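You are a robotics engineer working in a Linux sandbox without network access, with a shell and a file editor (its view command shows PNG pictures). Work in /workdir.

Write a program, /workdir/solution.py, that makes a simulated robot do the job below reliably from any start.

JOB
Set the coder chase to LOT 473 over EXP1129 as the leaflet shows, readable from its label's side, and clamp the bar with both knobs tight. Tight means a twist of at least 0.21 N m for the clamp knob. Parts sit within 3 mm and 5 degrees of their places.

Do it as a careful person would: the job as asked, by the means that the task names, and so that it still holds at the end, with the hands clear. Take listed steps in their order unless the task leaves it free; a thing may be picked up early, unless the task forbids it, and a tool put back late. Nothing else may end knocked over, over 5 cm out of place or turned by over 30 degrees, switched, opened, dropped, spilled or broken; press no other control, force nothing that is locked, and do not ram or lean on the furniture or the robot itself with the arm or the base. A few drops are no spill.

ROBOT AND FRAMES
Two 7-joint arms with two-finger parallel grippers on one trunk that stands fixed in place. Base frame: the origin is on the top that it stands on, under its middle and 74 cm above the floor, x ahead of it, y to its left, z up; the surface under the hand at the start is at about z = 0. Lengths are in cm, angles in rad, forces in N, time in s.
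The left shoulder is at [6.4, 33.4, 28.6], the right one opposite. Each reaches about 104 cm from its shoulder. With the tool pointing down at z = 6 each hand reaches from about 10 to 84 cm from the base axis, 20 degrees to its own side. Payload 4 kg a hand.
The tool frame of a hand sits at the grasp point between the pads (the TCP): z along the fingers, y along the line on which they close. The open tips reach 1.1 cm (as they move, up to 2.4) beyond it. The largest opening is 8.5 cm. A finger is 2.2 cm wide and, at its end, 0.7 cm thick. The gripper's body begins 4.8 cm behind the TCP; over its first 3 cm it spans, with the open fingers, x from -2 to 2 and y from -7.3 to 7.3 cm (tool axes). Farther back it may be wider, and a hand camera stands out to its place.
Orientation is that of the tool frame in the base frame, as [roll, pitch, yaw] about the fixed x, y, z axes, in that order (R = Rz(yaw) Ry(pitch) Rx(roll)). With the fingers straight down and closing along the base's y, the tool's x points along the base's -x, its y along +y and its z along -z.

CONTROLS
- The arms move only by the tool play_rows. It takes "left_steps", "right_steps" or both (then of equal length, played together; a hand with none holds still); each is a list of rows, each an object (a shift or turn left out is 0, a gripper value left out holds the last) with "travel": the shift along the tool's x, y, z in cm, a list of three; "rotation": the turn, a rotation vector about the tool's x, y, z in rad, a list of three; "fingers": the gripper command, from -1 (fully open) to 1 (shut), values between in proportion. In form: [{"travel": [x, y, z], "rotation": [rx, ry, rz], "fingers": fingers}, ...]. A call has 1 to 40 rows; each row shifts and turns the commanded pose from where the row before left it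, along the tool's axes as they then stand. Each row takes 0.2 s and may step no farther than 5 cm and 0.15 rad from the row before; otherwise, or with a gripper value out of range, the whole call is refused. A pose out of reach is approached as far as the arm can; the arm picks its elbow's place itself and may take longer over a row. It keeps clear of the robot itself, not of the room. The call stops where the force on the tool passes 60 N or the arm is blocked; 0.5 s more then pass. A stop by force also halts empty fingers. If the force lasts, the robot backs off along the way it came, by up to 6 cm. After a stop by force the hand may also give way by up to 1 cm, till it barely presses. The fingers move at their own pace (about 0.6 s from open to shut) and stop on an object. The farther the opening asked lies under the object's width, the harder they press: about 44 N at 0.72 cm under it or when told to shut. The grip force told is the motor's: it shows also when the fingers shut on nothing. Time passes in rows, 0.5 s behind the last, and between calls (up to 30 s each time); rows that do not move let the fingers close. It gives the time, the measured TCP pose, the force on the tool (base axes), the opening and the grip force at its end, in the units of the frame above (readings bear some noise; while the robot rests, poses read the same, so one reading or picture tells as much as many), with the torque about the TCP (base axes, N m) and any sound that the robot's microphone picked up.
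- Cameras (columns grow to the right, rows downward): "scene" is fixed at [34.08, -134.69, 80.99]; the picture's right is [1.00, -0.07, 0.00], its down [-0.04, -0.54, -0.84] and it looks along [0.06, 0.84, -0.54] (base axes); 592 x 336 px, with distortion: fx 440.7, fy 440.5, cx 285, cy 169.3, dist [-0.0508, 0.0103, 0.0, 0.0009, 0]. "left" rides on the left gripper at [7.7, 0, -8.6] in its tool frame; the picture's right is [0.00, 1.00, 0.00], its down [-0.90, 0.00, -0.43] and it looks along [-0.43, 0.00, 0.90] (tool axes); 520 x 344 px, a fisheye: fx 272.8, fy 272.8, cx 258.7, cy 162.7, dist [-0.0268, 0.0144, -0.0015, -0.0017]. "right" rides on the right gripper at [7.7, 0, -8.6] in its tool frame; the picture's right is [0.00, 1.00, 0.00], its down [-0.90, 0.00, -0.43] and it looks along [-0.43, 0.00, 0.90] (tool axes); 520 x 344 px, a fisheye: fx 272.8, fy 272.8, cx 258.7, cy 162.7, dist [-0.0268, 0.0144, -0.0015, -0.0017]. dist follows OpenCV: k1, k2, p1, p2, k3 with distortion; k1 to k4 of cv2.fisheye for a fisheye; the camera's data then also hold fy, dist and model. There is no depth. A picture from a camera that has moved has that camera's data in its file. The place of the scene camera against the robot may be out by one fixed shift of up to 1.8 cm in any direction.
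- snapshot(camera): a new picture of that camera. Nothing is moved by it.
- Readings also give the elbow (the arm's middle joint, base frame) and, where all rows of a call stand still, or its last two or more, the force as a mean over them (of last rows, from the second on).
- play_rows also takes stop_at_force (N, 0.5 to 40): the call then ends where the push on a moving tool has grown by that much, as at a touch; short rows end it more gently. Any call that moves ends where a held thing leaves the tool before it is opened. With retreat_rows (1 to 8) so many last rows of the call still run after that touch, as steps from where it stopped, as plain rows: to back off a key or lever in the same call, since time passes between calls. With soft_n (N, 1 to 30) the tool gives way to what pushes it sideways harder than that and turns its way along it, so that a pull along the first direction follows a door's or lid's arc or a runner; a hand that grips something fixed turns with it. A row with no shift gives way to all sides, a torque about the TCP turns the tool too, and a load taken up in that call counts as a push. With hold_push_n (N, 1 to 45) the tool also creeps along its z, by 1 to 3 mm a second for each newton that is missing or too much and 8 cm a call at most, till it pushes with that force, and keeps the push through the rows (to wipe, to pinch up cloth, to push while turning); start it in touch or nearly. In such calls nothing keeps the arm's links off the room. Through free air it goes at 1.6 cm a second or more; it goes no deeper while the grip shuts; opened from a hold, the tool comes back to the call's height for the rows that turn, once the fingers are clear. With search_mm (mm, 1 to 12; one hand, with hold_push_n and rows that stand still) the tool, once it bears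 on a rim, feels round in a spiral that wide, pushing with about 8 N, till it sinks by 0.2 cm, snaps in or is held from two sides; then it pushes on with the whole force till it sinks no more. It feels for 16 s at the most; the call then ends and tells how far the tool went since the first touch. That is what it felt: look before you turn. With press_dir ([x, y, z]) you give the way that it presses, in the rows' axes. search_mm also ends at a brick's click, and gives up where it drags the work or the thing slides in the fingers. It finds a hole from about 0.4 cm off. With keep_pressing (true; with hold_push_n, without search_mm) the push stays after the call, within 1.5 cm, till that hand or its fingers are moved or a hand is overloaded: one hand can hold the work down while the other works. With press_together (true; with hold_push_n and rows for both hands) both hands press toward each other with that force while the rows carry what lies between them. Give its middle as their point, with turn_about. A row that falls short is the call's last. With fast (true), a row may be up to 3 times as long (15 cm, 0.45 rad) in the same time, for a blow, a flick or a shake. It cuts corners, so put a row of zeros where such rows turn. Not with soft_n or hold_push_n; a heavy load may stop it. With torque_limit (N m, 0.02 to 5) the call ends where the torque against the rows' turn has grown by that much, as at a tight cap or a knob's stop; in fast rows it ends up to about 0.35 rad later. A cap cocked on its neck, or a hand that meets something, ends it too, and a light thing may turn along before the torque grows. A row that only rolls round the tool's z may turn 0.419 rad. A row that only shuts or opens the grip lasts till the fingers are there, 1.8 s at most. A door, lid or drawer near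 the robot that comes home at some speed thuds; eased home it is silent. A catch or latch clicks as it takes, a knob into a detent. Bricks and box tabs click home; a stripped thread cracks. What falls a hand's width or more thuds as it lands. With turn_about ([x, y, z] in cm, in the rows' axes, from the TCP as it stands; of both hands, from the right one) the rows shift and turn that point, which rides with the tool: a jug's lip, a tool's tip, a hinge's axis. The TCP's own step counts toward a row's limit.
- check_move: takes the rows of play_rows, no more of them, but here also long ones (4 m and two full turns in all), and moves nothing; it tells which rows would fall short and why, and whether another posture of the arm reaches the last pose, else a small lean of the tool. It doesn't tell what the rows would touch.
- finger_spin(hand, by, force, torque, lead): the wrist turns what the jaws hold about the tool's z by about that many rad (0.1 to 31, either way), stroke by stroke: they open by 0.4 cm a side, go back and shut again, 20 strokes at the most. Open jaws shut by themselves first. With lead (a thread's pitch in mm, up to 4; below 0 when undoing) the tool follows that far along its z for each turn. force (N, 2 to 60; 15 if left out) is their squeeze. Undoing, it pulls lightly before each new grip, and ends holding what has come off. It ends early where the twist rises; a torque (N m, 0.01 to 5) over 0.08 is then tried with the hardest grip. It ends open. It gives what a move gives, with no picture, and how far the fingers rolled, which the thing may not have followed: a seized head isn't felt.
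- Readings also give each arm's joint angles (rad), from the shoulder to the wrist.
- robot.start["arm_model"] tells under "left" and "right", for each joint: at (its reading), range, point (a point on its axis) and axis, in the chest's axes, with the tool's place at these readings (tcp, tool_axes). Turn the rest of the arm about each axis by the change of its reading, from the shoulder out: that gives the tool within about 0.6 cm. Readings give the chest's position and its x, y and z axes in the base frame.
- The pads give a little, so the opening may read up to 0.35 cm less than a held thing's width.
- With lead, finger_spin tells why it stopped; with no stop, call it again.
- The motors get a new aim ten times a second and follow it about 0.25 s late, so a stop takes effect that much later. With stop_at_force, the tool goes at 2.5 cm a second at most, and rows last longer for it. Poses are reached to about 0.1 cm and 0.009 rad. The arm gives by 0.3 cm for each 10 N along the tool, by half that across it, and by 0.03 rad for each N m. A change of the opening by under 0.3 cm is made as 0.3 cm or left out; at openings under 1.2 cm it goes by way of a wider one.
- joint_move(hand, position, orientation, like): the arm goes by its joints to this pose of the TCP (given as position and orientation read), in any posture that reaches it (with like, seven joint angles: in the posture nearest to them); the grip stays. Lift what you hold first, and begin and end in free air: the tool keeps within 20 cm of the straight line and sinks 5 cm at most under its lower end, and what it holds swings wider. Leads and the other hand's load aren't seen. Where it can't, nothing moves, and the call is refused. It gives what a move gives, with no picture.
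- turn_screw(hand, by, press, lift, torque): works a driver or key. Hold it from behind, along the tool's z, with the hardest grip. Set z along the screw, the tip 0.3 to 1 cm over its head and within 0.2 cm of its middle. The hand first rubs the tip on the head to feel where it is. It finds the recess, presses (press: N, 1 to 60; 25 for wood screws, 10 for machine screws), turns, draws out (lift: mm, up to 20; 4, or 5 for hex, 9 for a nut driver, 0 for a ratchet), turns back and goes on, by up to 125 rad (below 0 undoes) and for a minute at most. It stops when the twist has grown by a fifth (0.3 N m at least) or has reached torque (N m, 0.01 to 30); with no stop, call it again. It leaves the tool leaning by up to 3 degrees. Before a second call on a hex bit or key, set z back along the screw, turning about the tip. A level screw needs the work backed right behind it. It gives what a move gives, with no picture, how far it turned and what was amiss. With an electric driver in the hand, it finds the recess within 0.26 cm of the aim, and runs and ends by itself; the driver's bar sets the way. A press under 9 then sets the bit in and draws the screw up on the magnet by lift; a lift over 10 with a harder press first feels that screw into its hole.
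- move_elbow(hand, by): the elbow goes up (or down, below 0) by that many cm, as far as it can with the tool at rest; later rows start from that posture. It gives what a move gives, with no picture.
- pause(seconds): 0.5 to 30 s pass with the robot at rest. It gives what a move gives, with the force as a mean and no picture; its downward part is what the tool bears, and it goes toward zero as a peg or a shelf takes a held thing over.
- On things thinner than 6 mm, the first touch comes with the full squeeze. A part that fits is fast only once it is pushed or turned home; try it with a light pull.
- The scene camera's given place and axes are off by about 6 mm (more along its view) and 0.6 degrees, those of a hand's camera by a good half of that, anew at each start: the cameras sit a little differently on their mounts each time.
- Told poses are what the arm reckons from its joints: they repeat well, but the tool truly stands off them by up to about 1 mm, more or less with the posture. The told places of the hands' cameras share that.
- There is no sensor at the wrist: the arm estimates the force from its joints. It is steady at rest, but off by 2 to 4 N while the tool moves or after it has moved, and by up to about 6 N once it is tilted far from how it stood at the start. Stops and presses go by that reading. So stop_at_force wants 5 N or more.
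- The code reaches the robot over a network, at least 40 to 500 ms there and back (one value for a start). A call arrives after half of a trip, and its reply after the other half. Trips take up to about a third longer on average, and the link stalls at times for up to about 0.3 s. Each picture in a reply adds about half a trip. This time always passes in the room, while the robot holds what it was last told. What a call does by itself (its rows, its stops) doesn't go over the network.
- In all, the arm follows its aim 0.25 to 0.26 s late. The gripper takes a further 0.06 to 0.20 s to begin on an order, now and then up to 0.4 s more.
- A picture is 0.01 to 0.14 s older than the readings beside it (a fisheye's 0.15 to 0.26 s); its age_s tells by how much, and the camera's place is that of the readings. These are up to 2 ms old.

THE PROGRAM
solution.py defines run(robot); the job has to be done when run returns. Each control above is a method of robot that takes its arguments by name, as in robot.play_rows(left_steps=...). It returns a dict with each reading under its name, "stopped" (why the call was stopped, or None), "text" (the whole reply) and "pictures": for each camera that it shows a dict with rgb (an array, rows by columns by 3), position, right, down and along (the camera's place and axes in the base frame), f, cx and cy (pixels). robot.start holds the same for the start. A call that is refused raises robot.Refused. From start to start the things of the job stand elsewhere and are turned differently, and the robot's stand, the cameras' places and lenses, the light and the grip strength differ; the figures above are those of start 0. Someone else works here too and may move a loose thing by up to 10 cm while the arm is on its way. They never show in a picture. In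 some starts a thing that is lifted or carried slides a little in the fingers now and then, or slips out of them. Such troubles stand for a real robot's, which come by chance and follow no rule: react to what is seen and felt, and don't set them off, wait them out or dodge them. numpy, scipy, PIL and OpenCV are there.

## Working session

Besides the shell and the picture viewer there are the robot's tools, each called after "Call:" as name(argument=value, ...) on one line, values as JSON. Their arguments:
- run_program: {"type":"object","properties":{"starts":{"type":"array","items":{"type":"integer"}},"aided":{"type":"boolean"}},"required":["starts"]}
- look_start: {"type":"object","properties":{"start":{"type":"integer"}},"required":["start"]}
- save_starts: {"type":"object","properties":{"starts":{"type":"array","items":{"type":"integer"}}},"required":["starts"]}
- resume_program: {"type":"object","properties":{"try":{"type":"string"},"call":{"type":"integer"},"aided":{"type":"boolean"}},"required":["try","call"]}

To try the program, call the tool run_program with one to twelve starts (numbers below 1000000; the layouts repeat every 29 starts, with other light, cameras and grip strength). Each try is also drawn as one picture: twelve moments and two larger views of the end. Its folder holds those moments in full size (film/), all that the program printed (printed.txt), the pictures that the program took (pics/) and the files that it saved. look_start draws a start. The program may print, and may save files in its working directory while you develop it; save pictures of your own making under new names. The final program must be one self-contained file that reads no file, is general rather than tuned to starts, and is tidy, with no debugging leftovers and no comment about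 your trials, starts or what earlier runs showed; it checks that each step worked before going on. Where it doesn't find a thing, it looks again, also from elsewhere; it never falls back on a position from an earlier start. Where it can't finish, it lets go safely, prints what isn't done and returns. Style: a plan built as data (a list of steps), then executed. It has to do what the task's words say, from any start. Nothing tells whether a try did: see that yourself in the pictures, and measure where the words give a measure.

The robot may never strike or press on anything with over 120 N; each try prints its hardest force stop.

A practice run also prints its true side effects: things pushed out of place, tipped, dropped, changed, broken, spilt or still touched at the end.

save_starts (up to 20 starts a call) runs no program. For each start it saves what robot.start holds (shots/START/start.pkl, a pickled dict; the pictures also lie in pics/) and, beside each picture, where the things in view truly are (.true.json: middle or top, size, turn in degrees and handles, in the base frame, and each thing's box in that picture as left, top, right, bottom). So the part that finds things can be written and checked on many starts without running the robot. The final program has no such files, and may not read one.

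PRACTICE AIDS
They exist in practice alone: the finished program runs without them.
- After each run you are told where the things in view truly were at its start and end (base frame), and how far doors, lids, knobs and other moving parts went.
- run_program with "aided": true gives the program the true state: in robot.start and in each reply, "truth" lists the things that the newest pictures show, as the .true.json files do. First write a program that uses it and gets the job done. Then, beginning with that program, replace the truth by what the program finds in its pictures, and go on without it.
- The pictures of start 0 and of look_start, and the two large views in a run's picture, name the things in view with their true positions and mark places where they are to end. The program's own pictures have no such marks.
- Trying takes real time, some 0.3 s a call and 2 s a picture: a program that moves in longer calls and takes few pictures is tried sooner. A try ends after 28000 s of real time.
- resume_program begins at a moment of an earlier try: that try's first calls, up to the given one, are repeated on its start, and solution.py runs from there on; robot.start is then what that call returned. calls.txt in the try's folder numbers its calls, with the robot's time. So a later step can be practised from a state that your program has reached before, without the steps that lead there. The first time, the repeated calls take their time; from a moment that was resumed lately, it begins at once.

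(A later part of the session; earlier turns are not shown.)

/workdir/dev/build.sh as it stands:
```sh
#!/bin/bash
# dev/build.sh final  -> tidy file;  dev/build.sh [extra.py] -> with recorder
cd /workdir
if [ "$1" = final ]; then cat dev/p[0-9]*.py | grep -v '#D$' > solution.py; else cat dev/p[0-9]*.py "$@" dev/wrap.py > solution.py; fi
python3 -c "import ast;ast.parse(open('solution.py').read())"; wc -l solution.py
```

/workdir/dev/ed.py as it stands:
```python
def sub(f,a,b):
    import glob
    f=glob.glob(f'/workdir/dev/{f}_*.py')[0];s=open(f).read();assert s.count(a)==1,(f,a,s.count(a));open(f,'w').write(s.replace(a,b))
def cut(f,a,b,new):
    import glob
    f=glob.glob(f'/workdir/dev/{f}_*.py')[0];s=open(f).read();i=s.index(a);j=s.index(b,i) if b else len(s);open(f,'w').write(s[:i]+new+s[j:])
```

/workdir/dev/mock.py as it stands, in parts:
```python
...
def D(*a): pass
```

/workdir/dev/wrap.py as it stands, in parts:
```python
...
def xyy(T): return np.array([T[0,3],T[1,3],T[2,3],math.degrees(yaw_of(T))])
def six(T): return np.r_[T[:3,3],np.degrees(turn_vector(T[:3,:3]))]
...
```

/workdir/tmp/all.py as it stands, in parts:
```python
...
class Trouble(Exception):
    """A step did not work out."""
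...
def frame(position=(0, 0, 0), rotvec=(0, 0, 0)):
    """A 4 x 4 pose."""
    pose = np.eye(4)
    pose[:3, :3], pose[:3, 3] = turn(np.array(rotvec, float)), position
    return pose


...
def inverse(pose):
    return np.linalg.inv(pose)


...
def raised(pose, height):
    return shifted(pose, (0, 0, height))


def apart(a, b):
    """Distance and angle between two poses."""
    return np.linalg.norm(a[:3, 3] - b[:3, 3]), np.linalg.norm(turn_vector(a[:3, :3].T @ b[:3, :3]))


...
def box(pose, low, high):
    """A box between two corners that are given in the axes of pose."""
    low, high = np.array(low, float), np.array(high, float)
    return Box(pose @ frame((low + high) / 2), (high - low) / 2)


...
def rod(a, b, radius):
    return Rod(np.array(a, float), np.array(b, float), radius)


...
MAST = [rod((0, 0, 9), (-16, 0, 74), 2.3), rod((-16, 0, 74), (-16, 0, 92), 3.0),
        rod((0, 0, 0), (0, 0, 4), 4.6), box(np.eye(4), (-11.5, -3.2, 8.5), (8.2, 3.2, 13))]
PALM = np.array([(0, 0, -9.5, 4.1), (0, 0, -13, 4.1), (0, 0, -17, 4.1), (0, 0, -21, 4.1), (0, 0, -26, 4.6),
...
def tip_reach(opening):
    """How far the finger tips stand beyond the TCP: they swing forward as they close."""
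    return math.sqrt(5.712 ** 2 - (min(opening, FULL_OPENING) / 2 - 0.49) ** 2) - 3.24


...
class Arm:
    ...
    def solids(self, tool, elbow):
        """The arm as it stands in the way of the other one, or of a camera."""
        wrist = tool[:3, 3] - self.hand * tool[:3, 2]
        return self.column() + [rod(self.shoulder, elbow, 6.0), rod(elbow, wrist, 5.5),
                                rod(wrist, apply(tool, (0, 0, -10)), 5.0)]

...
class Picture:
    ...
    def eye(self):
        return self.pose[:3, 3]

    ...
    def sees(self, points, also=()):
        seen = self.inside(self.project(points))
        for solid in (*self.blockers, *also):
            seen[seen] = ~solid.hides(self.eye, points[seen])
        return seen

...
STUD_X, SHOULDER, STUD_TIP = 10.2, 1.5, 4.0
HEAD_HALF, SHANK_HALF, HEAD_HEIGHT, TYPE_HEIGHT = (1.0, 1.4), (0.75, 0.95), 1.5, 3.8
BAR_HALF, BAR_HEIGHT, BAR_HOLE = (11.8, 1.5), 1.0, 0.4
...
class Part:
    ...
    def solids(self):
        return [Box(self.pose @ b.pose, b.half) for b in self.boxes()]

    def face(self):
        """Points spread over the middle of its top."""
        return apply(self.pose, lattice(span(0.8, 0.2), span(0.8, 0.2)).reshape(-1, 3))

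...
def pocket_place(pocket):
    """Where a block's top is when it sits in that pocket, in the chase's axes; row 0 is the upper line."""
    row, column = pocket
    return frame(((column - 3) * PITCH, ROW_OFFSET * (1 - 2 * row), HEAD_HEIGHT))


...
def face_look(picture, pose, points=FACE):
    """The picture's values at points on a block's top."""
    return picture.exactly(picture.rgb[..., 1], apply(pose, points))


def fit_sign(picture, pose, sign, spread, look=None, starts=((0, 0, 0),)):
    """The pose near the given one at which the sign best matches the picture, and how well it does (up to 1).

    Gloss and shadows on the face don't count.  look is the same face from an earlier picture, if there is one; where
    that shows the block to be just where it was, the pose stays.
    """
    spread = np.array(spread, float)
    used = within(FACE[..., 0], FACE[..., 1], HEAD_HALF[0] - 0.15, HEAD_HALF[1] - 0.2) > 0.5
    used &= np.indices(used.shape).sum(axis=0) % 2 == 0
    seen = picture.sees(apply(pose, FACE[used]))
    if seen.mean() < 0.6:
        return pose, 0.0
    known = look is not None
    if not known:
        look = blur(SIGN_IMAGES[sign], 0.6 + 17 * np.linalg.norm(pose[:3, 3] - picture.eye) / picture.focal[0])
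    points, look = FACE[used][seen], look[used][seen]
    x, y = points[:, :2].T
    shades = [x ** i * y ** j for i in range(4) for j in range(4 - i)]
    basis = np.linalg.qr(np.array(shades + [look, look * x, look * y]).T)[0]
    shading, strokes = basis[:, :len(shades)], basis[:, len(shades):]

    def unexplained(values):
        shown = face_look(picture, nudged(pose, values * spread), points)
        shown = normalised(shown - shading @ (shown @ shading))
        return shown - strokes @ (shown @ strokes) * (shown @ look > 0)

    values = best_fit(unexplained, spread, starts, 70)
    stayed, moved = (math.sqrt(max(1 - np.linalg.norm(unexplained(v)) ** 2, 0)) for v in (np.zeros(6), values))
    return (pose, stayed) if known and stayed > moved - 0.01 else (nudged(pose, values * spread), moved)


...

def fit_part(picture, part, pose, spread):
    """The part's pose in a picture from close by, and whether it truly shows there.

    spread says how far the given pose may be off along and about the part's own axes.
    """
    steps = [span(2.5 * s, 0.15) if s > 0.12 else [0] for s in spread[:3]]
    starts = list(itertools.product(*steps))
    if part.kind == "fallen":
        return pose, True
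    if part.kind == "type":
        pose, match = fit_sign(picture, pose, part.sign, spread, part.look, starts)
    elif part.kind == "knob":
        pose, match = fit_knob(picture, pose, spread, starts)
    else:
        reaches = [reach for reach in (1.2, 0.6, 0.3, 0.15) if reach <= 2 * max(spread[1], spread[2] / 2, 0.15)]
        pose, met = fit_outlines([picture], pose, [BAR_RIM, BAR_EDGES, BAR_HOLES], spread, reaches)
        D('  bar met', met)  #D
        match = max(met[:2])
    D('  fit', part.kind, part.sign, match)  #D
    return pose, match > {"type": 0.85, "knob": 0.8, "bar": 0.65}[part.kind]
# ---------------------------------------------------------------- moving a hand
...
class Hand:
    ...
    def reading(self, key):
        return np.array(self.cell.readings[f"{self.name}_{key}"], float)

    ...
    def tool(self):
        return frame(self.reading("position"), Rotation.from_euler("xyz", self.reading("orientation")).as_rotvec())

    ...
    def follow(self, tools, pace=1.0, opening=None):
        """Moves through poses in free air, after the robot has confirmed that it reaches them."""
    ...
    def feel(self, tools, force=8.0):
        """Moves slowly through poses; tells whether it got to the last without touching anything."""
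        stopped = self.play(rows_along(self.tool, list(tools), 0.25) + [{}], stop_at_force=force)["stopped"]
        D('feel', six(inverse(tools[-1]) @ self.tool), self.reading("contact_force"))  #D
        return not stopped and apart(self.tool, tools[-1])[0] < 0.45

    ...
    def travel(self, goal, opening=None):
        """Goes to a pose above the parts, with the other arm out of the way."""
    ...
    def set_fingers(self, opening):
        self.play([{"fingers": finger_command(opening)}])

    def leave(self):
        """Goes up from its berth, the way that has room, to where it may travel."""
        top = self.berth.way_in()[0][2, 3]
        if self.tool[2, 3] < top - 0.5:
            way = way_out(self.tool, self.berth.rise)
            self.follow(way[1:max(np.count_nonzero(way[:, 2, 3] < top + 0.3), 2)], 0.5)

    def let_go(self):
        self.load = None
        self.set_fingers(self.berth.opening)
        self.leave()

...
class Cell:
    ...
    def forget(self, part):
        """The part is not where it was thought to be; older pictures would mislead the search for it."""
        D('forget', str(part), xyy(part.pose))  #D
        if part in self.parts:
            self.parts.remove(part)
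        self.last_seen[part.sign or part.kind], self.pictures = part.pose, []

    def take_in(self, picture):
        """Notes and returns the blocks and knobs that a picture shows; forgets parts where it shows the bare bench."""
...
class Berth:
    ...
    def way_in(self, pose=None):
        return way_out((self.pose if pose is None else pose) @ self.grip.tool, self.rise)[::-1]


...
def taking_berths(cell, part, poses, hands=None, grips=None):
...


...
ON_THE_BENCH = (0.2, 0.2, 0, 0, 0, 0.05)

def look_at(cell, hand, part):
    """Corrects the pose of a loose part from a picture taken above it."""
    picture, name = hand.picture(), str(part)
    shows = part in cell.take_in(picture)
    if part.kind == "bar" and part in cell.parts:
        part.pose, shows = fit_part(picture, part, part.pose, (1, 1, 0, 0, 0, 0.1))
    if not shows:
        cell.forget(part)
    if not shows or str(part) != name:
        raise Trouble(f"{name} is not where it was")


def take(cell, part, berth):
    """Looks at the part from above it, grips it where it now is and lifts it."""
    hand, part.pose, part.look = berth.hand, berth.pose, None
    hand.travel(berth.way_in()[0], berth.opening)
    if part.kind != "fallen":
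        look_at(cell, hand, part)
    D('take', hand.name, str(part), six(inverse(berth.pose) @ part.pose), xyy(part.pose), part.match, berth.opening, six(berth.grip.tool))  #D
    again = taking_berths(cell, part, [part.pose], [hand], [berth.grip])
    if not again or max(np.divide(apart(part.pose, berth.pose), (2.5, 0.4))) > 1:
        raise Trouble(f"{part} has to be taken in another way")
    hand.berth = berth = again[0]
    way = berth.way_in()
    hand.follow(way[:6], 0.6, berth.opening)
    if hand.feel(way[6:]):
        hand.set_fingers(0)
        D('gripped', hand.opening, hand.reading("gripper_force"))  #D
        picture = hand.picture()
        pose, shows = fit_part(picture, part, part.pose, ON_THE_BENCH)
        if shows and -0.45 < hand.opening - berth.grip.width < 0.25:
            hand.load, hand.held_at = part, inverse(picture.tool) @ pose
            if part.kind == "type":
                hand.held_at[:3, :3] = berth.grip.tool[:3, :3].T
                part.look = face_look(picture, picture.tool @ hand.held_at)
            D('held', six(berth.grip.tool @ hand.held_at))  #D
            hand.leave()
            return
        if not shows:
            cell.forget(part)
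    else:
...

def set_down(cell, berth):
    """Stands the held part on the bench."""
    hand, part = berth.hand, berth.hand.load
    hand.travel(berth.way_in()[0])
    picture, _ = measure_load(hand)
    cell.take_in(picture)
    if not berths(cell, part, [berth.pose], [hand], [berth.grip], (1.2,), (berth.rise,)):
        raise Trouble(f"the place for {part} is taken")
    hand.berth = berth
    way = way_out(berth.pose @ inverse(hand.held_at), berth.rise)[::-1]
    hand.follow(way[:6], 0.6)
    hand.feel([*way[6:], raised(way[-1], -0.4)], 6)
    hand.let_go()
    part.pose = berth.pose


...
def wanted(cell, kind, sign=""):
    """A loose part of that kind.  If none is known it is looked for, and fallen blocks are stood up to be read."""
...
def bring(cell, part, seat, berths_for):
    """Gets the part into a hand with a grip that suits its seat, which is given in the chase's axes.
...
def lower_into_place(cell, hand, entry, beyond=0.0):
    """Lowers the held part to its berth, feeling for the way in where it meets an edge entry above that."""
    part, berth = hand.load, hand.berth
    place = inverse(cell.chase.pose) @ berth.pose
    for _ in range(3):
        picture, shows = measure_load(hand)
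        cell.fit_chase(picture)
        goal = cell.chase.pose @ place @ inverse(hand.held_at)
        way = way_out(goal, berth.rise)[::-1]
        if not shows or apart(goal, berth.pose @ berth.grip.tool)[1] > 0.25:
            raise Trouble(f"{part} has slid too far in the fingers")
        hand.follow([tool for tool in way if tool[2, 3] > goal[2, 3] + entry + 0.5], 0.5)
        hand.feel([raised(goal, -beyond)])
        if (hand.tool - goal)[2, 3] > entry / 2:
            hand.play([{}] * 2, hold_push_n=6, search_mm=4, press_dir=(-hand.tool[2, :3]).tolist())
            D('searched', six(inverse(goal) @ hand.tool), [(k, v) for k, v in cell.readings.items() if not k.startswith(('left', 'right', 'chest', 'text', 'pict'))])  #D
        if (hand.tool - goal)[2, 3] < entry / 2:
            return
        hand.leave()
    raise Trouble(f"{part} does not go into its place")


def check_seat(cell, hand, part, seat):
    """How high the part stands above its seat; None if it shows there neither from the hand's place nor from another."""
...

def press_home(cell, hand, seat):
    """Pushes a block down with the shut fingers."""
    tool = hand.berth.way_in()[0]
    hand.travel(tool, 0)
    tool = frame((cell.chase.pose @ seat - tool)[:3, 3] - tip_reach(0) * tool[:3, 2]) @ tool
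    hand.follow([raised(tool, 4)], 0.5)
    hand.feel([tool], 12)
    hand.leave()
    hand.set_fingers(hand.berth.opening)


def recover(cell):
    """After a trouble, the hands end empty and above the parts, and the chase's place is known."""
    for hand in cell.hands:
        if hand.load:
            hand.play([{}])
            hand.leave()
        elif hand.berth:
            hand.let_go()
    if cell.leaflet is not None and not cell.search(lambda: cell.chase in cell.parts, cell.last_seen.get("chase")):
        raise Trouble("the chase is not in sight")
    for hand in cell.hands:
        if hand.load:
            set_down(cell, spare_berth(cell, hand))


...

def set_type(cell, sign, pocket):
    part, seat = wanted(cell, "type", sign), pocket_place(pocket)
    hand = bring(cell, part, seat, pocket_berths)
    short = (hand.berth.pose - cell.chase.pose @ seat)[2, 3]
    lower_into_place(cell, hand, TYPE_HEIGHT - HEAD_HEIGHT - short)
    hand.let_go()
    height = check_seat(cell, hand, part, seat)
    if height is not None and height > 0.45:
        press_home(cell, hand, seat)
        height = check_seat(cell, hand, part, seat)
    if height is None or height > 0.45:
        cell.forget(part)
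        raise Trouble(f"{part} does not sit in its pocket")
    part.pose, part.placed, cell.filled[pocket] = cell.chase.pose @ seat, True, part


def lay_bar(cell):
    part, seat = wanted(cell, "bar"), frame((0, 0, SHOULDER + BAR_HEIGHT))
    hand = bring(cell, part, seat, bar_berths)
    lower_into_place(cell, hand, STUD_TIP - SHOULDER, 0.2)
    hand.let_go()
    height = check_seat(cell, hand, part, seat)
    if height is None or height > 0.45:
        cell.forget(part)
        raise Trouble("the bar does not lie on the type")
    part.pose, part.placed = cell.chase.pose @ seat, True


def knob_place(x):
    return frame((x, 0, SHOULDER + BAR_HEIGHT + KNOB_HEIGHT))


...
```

View /workdir/tmp/a.png

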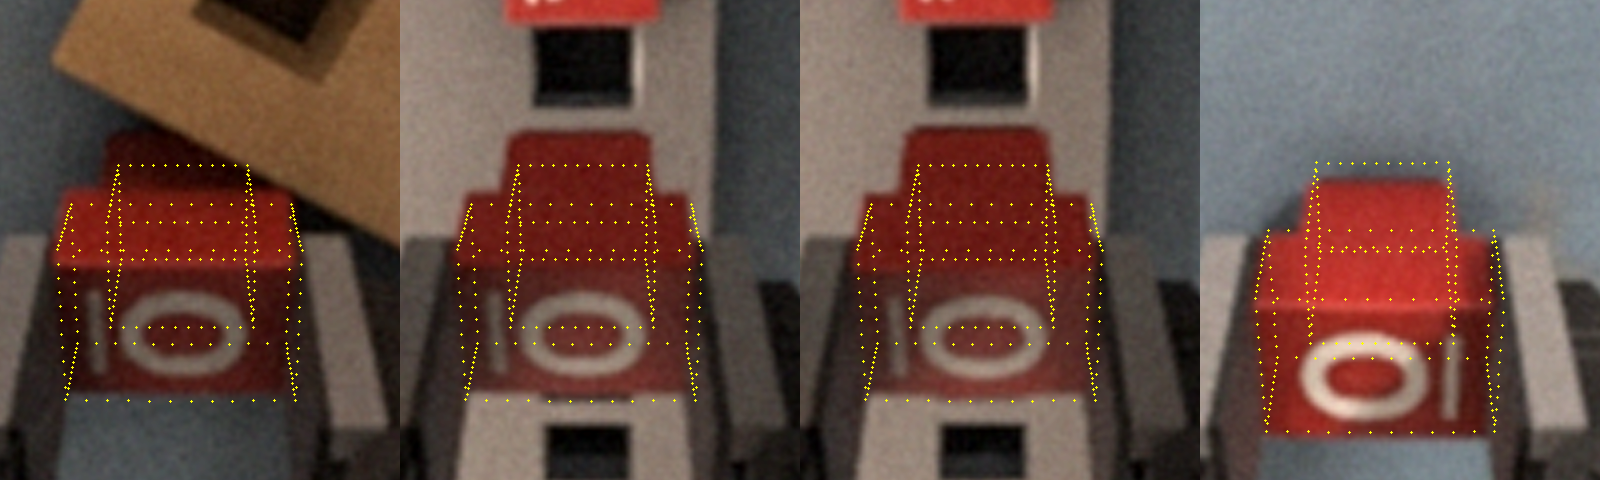

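```bash
cd /workdir; cat > tmp/e.py <<'EOF'
exec(open('/workdir/dev/ed.py').read())
sub('p2','''        rod((0, 0, 0), (0, 0, 4), 4.6), box(np.eye(4), (-11.5, -3.2, 8.5), (8.2, 3.2, 13))]''',
'''        rod((0, 0, 0), (0, 0, 4), 4.6), box(np.eye(4), (-11.5, -3.2, 8.5), (-3, 3.2, 13)),
        box(np.eye(4), (-4, -2.7, 8.7), (7.7, 2.7, 10.6))]''')
sub('p5','''def fit_sign(picture, pose, sign, spread, look=None, starts=((0, 0, 0),)):
    """The pose near the given one at which the sign best matches the picture, and how well it does (up to 1).

    Gloss and shadows on the face don't count.  look is the same face from an earlier picture, if there is one; where
    that shows the block to be just where it was, the pose stays.
    """''','''def fit_sign(picture, pose, sign, spread, look=None, starts=((0, 0, 0),), gain=0.0):
    """The pose near the given one at which the sign best matches the picture, and how well it does (up to 1).

    Gloss and shadows on the face don't count.  look is the same face from an earlier picture, if there is one.
    The given pose stays unless another matches better by gain.
    """''')
sub('p5','''    known = look is not None
    if not known:
''','''    if look is None:
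''')
sub('p5','if known and stayed > moved - 0.01 else','if stayed > moved - gain else')
sub('p5','def fit_part(picture, part, pose, spread):','def fit_part(picture, part, pose, spread, gain=0.0):')
sub('p5','spread, part.look, starts)','spread, part.look, starts, gain)')
sub('p5','match = max(met[:2])','match = max(met[:2]) * (met[2] > 0.15)')
sub('p5','"bar": 0.65}','"bar": 0.5}')
cut('p9','def look_at(','def set_down(','''def look_at(cell, hand, part):
    """Corrects the pose of a loose part from a picture taken above it."""
    picture, name = hand.picture(), str(part)
    shows = part in cell.take_in(picture)
    if part.kind == "bar" and part in cell.parts:
        part.pose, shows = fit_part(picture, part, part.pose, (1, 1, 0, 0, 0, 0.1))
    if not shows:
        hand.failures.append(hand.tool)
        cell.forget(part)
    if not shows or str(part) != name:
        raise Trouble(f"{name} is not where it was")


def fit_load(hand, part, picture):
    """Corrects where the part sits in the fingers, between which it can slide and turn; tells whether it shows."""
    expected, across = picture.tool @ hand.held_at, np.abs(hand.held_at[1, :3])
    spread = np.r_[(0.12, 0.12, 0.5) * (1.1 - across), 0.005 + 0.1 * across]
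    pose, shows = fit_part(picture, part, expected, (0, 0, 0.5, 0, 0, 0) if part.kind == "knob" else spread,
                           0.015 if part.look is None else 0.01)
    D('load', six(inverse(expected) @ pose))  #D
    if shows:
        hand.held_at = inverse(picture.tool) @ pose
    return shows


def measure_load(hand):
    """A new picture in which the held part is allowed for, and whether that shows in the fingers."""
    picture = hand.picture()
    shows = fit_load(hand, hand.load, picture)
    picture.blockers += Part(hand.load.kind, picture.tool @ hand.held_at).solids()
    return picture, shows


def gripped(hand, part):
    """Whether the shut fingers hold the part; notes where.  If it is hidden from the camera, its width has to do."""
    picture, grip = hand.picture(), hand.berth.grip
    pose, shows = fit_part(picture, part, part.pose, ON_THE_BENCH)
    hand.held_at = inverse(picture.tool) @ pose
    if part.kind == "type":
        hand.held_at[:3, :3] = grip.tool[:3, :3].T
        shows = fit_load(hand, part, picture)
        part.look = face_look(picture, picture.tool @ hand.held_at)
    if not picture.sees(part.face()).all() and not (shows and part.kind == "bar"):
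        hand.held_at, part.look, shows = hand.held_at if shows else inverse(grip.tool), None, True
    D('held', six(grip.tool @ hand.held_at), part.look is None)  #D
    return shows and -0.45 < hand.opening - grip.width < 0.25


def take(cell, part, berth):
    """Looks at the part from above it, grips it where it now is and lifts it."""
    hand, part.pose, part.look = berth.hand, berth.pose, None
    hand.travel(berth.way_in()[0], berth.opening)
    if part.kind != "fallen":
        look_at(cell, hand, part)
    D('take', hand.name, str(part), six(inverse(berth.pose) @ part.pose), xyy(part.pose), part.match, berth.opening, six(berth.grip.tool))  #D
    again = taking_berths(cell, part, [part.pose], [hand], [berth.grip])
    if not again or max(np.divide(apart(part.pose, berth.pose), (2.5, 0.4))) > 1:
        raise Trouble(f"{part} has to be taken in another way")
    hand.berth = berth = again[0]
    way = berth.way_in()
    hand.follow(way[:6], 0.6, berth.opening)
    if hand.feel(way[6:]):
        hand.set_fingers(0)
        D('gripped', hand.opening, hand.reading("gripper_force"))  #D
        if gripped(hand, part):
            hand.load = part
            return hand.leave()
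        cell.forget(part)
    hand.failures.append(way[0])
    hand.let_go()
    raise Trouble(f"{part} was not gripped")


''')
EOF
python3 tmp/e.py; cat tmp/m.py; cat dev/mock.py | head -120
```

```text
exec(open('/workdir/dev/mock.py').read())
ORDER=[('type',s,pocket_place(p),pocket_berths) for s,p in zip("LOT473EXP1129",[(0,c) for c in(0,1,2,4,5,6)]+[(1,c) for c in range(7)])]
ORDER+=[('bar','',frame((0,0,2.5)),bar_berths)]+[('knob','',frame((x,0,4.4+.75)),knob_berths) for x in(-10.2,10.2)]
def gname(b):
    g=b.grip;return f"{b.hand.name[0]}{'L' if g.width>2.5 else 's'}{round(math.degrees(math.acos(min(1,-g.tool[2,2]))))}"
for n in map(int,sys.argv[2:]):
    m,c=mock_cell(n);t=time.time();out=[];c.chase.pose[2,3]=2.7
    for h in c.hands: h.calibrated=True
    for kind,sg,seat,bf in ORDER:
        part=([p for p in c.loose() if (p.kind,p.sign)==(kind,sg)] or [None])[0]
        if part is None and kind=='knob': part=Part('knob',knob0);c.parts.append(part)
        if part is None: continue
        if kind=='knob': knob0=part.pose
        s=(sg or kind)+':'
        try:
            for i in range(3 if kind!='type' or sys.argv[1]=='all' else 0):
                ends=bf(c,part,c.chase.pose@seat);C=plan_carry(c,part,ends);a,b=C.take,C.leave;h=a.hand;h.berth=a
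                m.r[h.name+'_gripper_width']=a.opening;h.travel(a.way_in()[0]);h.load,h.held_at=part,inverse(a.grip.tool);m.r[h.name+'_gripper_width']=a.grip.width
                h.travel(b.way_in()[0]);h.load=None;part.pose=b.pose
                s+=gname(a)+('' if b in ends else '>')+('^' if b in ends and b.rise<2 else '')+(f'({len(ends)})' if kind!='type' else '')
                if b in ends: break
        except Trouble as e:
            s+=' !!'+str(e)
            for h in c.hands: h.load=None
        part.pose=c.chase.pose@seat;part.placed=True
        if kind=='knob':
            tb=turning_berths(c,part,raised(part.pose,-.75));s+=' turn:'+(f'{gname(tb[0])}({len(tb)},{tb[0].cost:.1f})' if tb else '!!')
        if s[-1]!=':': out.append(s)
    print(n,' '.join(out),f'{time.time()-t:.0f}s rows {m.rows*.2:.0f}s',flush=True)
exec(open('/workdir/dev/load.py').read())
ROOMS=pickle.load(open('/workdir/tmp/rooms.pkl','rb'))
class Mock:
    class Refused(Exception): pass
    def __init__(s,n):
        s.start=pickle.load(open(f'/workdir/shots/{n}/start.pkl','rb'));s.r={k:v for k,v in s.start.items() if k not in('pictures','arm_model')}
        s.arms={h:Arm(h,s.start) for h in('left','right')};s.rows=0;s.r['stopped']=None
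    def put(s,h,T):
        q=s.arms[h].posture(T[None]);e=s.arms[h].links(q)[1];s.r=dict(s.r)
        s.r[h+'_position']=T[:3,3];s.r[h+'_orientation']=Rotation.from_matrix(T[:3,:3]).as_euler('xyz');s.r[h+'_joint angles']=q[0];s.r[h+'_elbow']=e[0]
    def check_move(s,**k): return {'text':'every row is in reach'}
    def play_rows(s,left_steps=None,right_steps=None,**k):
        for h,rows in(('left',left_steps),('right',right_steps)):
            if rows:
                assert len(rows)<=40;T=tool_from(s.r,h);s.rows+=len(rows)+2.5
                for r in rows:
                    assert np.linalg.norm(r.get('travel',0))<=5 and np.linalg.norm(r.get('rotation',0))<=.15
                    T=T@frame(r.get('travel',(0,0,0)),r.get('rotation',(0,0,0)))
                    if 'fingers' in r: s.r[h+'_gripper_width']=(1-r['fingers'])*4.25
                s.put(h,T)
        return s.r
    def move_elbow(s,**k): return s.r
    def joint_move(s,hand,position,orientation,like):
        s.rows+=(np.abs(np.array(like)-s.r[hand+'_joint angles']).max()*3+.7)*5;s.put(hand,tool_from({'_position':position,'_orientation':orientation},''));s.r[hand+'_joint angles']=np.array(like);return s.r
def mock_cell(n,behind=19):
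    m=Mock(n);c=Cell(m);L,tr=ROOMS[n%29]
    for h in c.hands:
        p=h.arm.polar(h.tool);m.put(h.name,h.arm.from_polar(np.array([[p[0],33,38,-math.copysign(2.1,p[3]),0,0]]))[0]);c.readings=m.r
    c.leaflet=L;c.fixtures=MAST+leaflet_solids(L)+[box(L@frame((0,behind,0)),(-200,0,-10),(200,50,200))]
    c.trays=[box(t,(-7.9,-5.7,-.4),(7.9,5.7,2.4)) for t in tr]
    for t in truth(n):
        k='type' if 'type' in t['name'] else t['name'].split()[-1]
        p=Part(k,tpose(t),tname(t) if k=='type' else '');c.parts.append(p)
        if k=='chase': c.chase=p
    c.top=(apply(inverse(L),REACHED)[...,1]<0)&(apply(inverse(L),REACHED)[...,1]>-48)&(np.abs(apply(inverse(L),REACHED)[...,0])<50)
    c.choose_rests()
    return m,c
def D(*a): pass
```

```bash
cd /workdir; cat > tmp/e.py <<'EOF'
exec(open('/workdir/dev/ed.py').read())
cut('p9','def gripped(','def take(','''def gripped(hand, part):
    """Whether the shut fingers hold the part; notes where.  If it is hidden from the camera, its width has to do."""
    picture, grip = hand.picture(), hand.berth.grip
    pose, shows = fit_part(picture, part, part.pose, ON_THE_BENCH)
    hidden = not picture.sees(part.face()).all()
    hand.held_at = inverse(grip.tool) if hidden and not shows else inverse(picture.tool) @ pose
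    if part.kind == "type" and not hidden:
        hand.held_at[:3, :3] = grip.tool[:3, :3].T
        shows = fit_load(hand, part, picture)
        part.look = face_look(picture, picture.tool @ hand.held_at)
    D('held', six(grip.tool @ hand.held_at), hidden)  #D
    return (shows or hidden) and -0.45 < hand.opening - grip.width < 0.25


''')
sub('p9','''    """Lowers the held part to its berth, feeling for the way in where it meets an edge entry above that."""''',
'''    """Lowers the held part to its berth and returns how far above that it ends.

    It feels for the way in where the part meets an edge, which lies entry above the berth.
    """''')
sub('p9','''        if (hand.tool - goal)[2, 3] < entry / 2:
            return
''','''        if (hand.tool - goal)[2, 3] < entry / 2:
            return (hand.tool - goal)[2, 3]
''')
cut('p9','def press_home(','def recover(','''def press_home(cell, hand, seat):
    """Pushes a part down with the shut fingers and returns how far above its seat they feel it."""
    tool = hand.berth.way_in()[0]
    hand.travel(tool, 0)
    tool = frame((cell.chase.pose @ seat - tool)[:3, 3] - tip_reach(0) * tool[:3, 2]) @ tool
    hand.follow([raised(tool, 4)], 0.5)
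    hand.feel([tool], 12)
    height = (hand.tool - tool)[2, 3]
    hand.leave()
    hand.set_fingers(hand.berth.opening)
    return height


''')
cut('p9','def set_type(','def knob_place(','''def set_type(cell, sign, pocket):
    part, seat = wanted(cell, "type", sign), pocket_place(pocket)
    hand = bring(cell, part, seat, pocket_berths)
    short = (hand.berth.pose - cell.chase.pose @ seat)[2, 3]
    felt = short + lower_into_place(cell, hand, TYPE_HEIGHT - HEAD_HEIGHT - short)
    hand.let_go()
    height = check_seat(cell, hand, part, seat)
    if height is not None and min(height, felt) > 0.4:
        felt, height = press_home(cell, hand, seat), check_seat(cell, hand, part, seat)
    if height is None or min(height, felt) > 0.4:
        cell.forget(part)
        raise Trouble(f"{part} does not sit in its pocket")
    part.pose, part.placed, cell.filled[pocket] = cell.chase.pose @ seat, True, part


def lay_bar(cell):
    part, seat = wanted(cell, "bar"), frame((0, 0, SHOULDER + BAR_HEIGHT))
    hand = bring(cell, part, seat, bar_berths)
    felt = lower_into_place(cell, hand, STUD_TIP - SHOULDER, 0.2)
    hand.let_go()
    height = check_seat(cell, hand, part, seat)
    part.pose = cell.chase.pose @ seat
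    if felt > 0.3 and (height is None or height > 0.4):
        part.pose = raised(part.pose, felt if height is None else height)
        raise Trouble("the bar does not lie on the type")
    part.placed = True


''')
EOF
python3 tmp/e.py; dev/build.sh; (python3 tmp/m.py all 8 6 4 10 ) 2>&1 | cut -c1-260; nproc
```

```text
2168 solution.py
8 L:rL0 O:rL18>rL0 T:rL0 4:rL0 7:rL0 3:rL0 E:rL0 X:lL0 P:lL0 1:lL0 1:lL0 2:rL18 9:rL0 bar:rL0(22) knob:lL0(72) turn:lL0(50,0.0) knob:lL14(54) turn:rL0(34,0.3) 22s rows 234s
6 L:lL0 O:lL0 T:lL0 4:ls0 7:rL0 3:lL9>rL0 E:rL0 X:lL0 P:rL0 1:rL0 1:rL0 2:rL0 9:rL0 bar:rL0(23) knob:lL0(73) turn:lL0(50,0.0) knob:lL14(54) turn:rL0(34,0.3) 22s rows 237s
4 L:rL0 O:rL0 T:rL0 4:ls18 7:rL0 3:lL0>rL0 E:rL0 X:lL0 P:rL0 1:rL0 1:rL0 2:rL0 9:lL18>rL0 bar:rL0(16) knob:rL0(75) turn:rL0(53,0.0) knob:rL0(50) turn:rL0(34,0.0) 23s rows 244s
10 L:rL0 O:lL9 T:rL0 4:lL0 7:rL0>lL0 3:lL0>lL0 E:rL0 X:rL0 P:rL0 1:lL9 1:rL0 2:lL0 9:lL9 bar:lL0(18) knob:rL0(55) turn:rL0(35,0.0) knob:lL0(31) turn:lL0(17,0.0) 19s rows 293s
2
```

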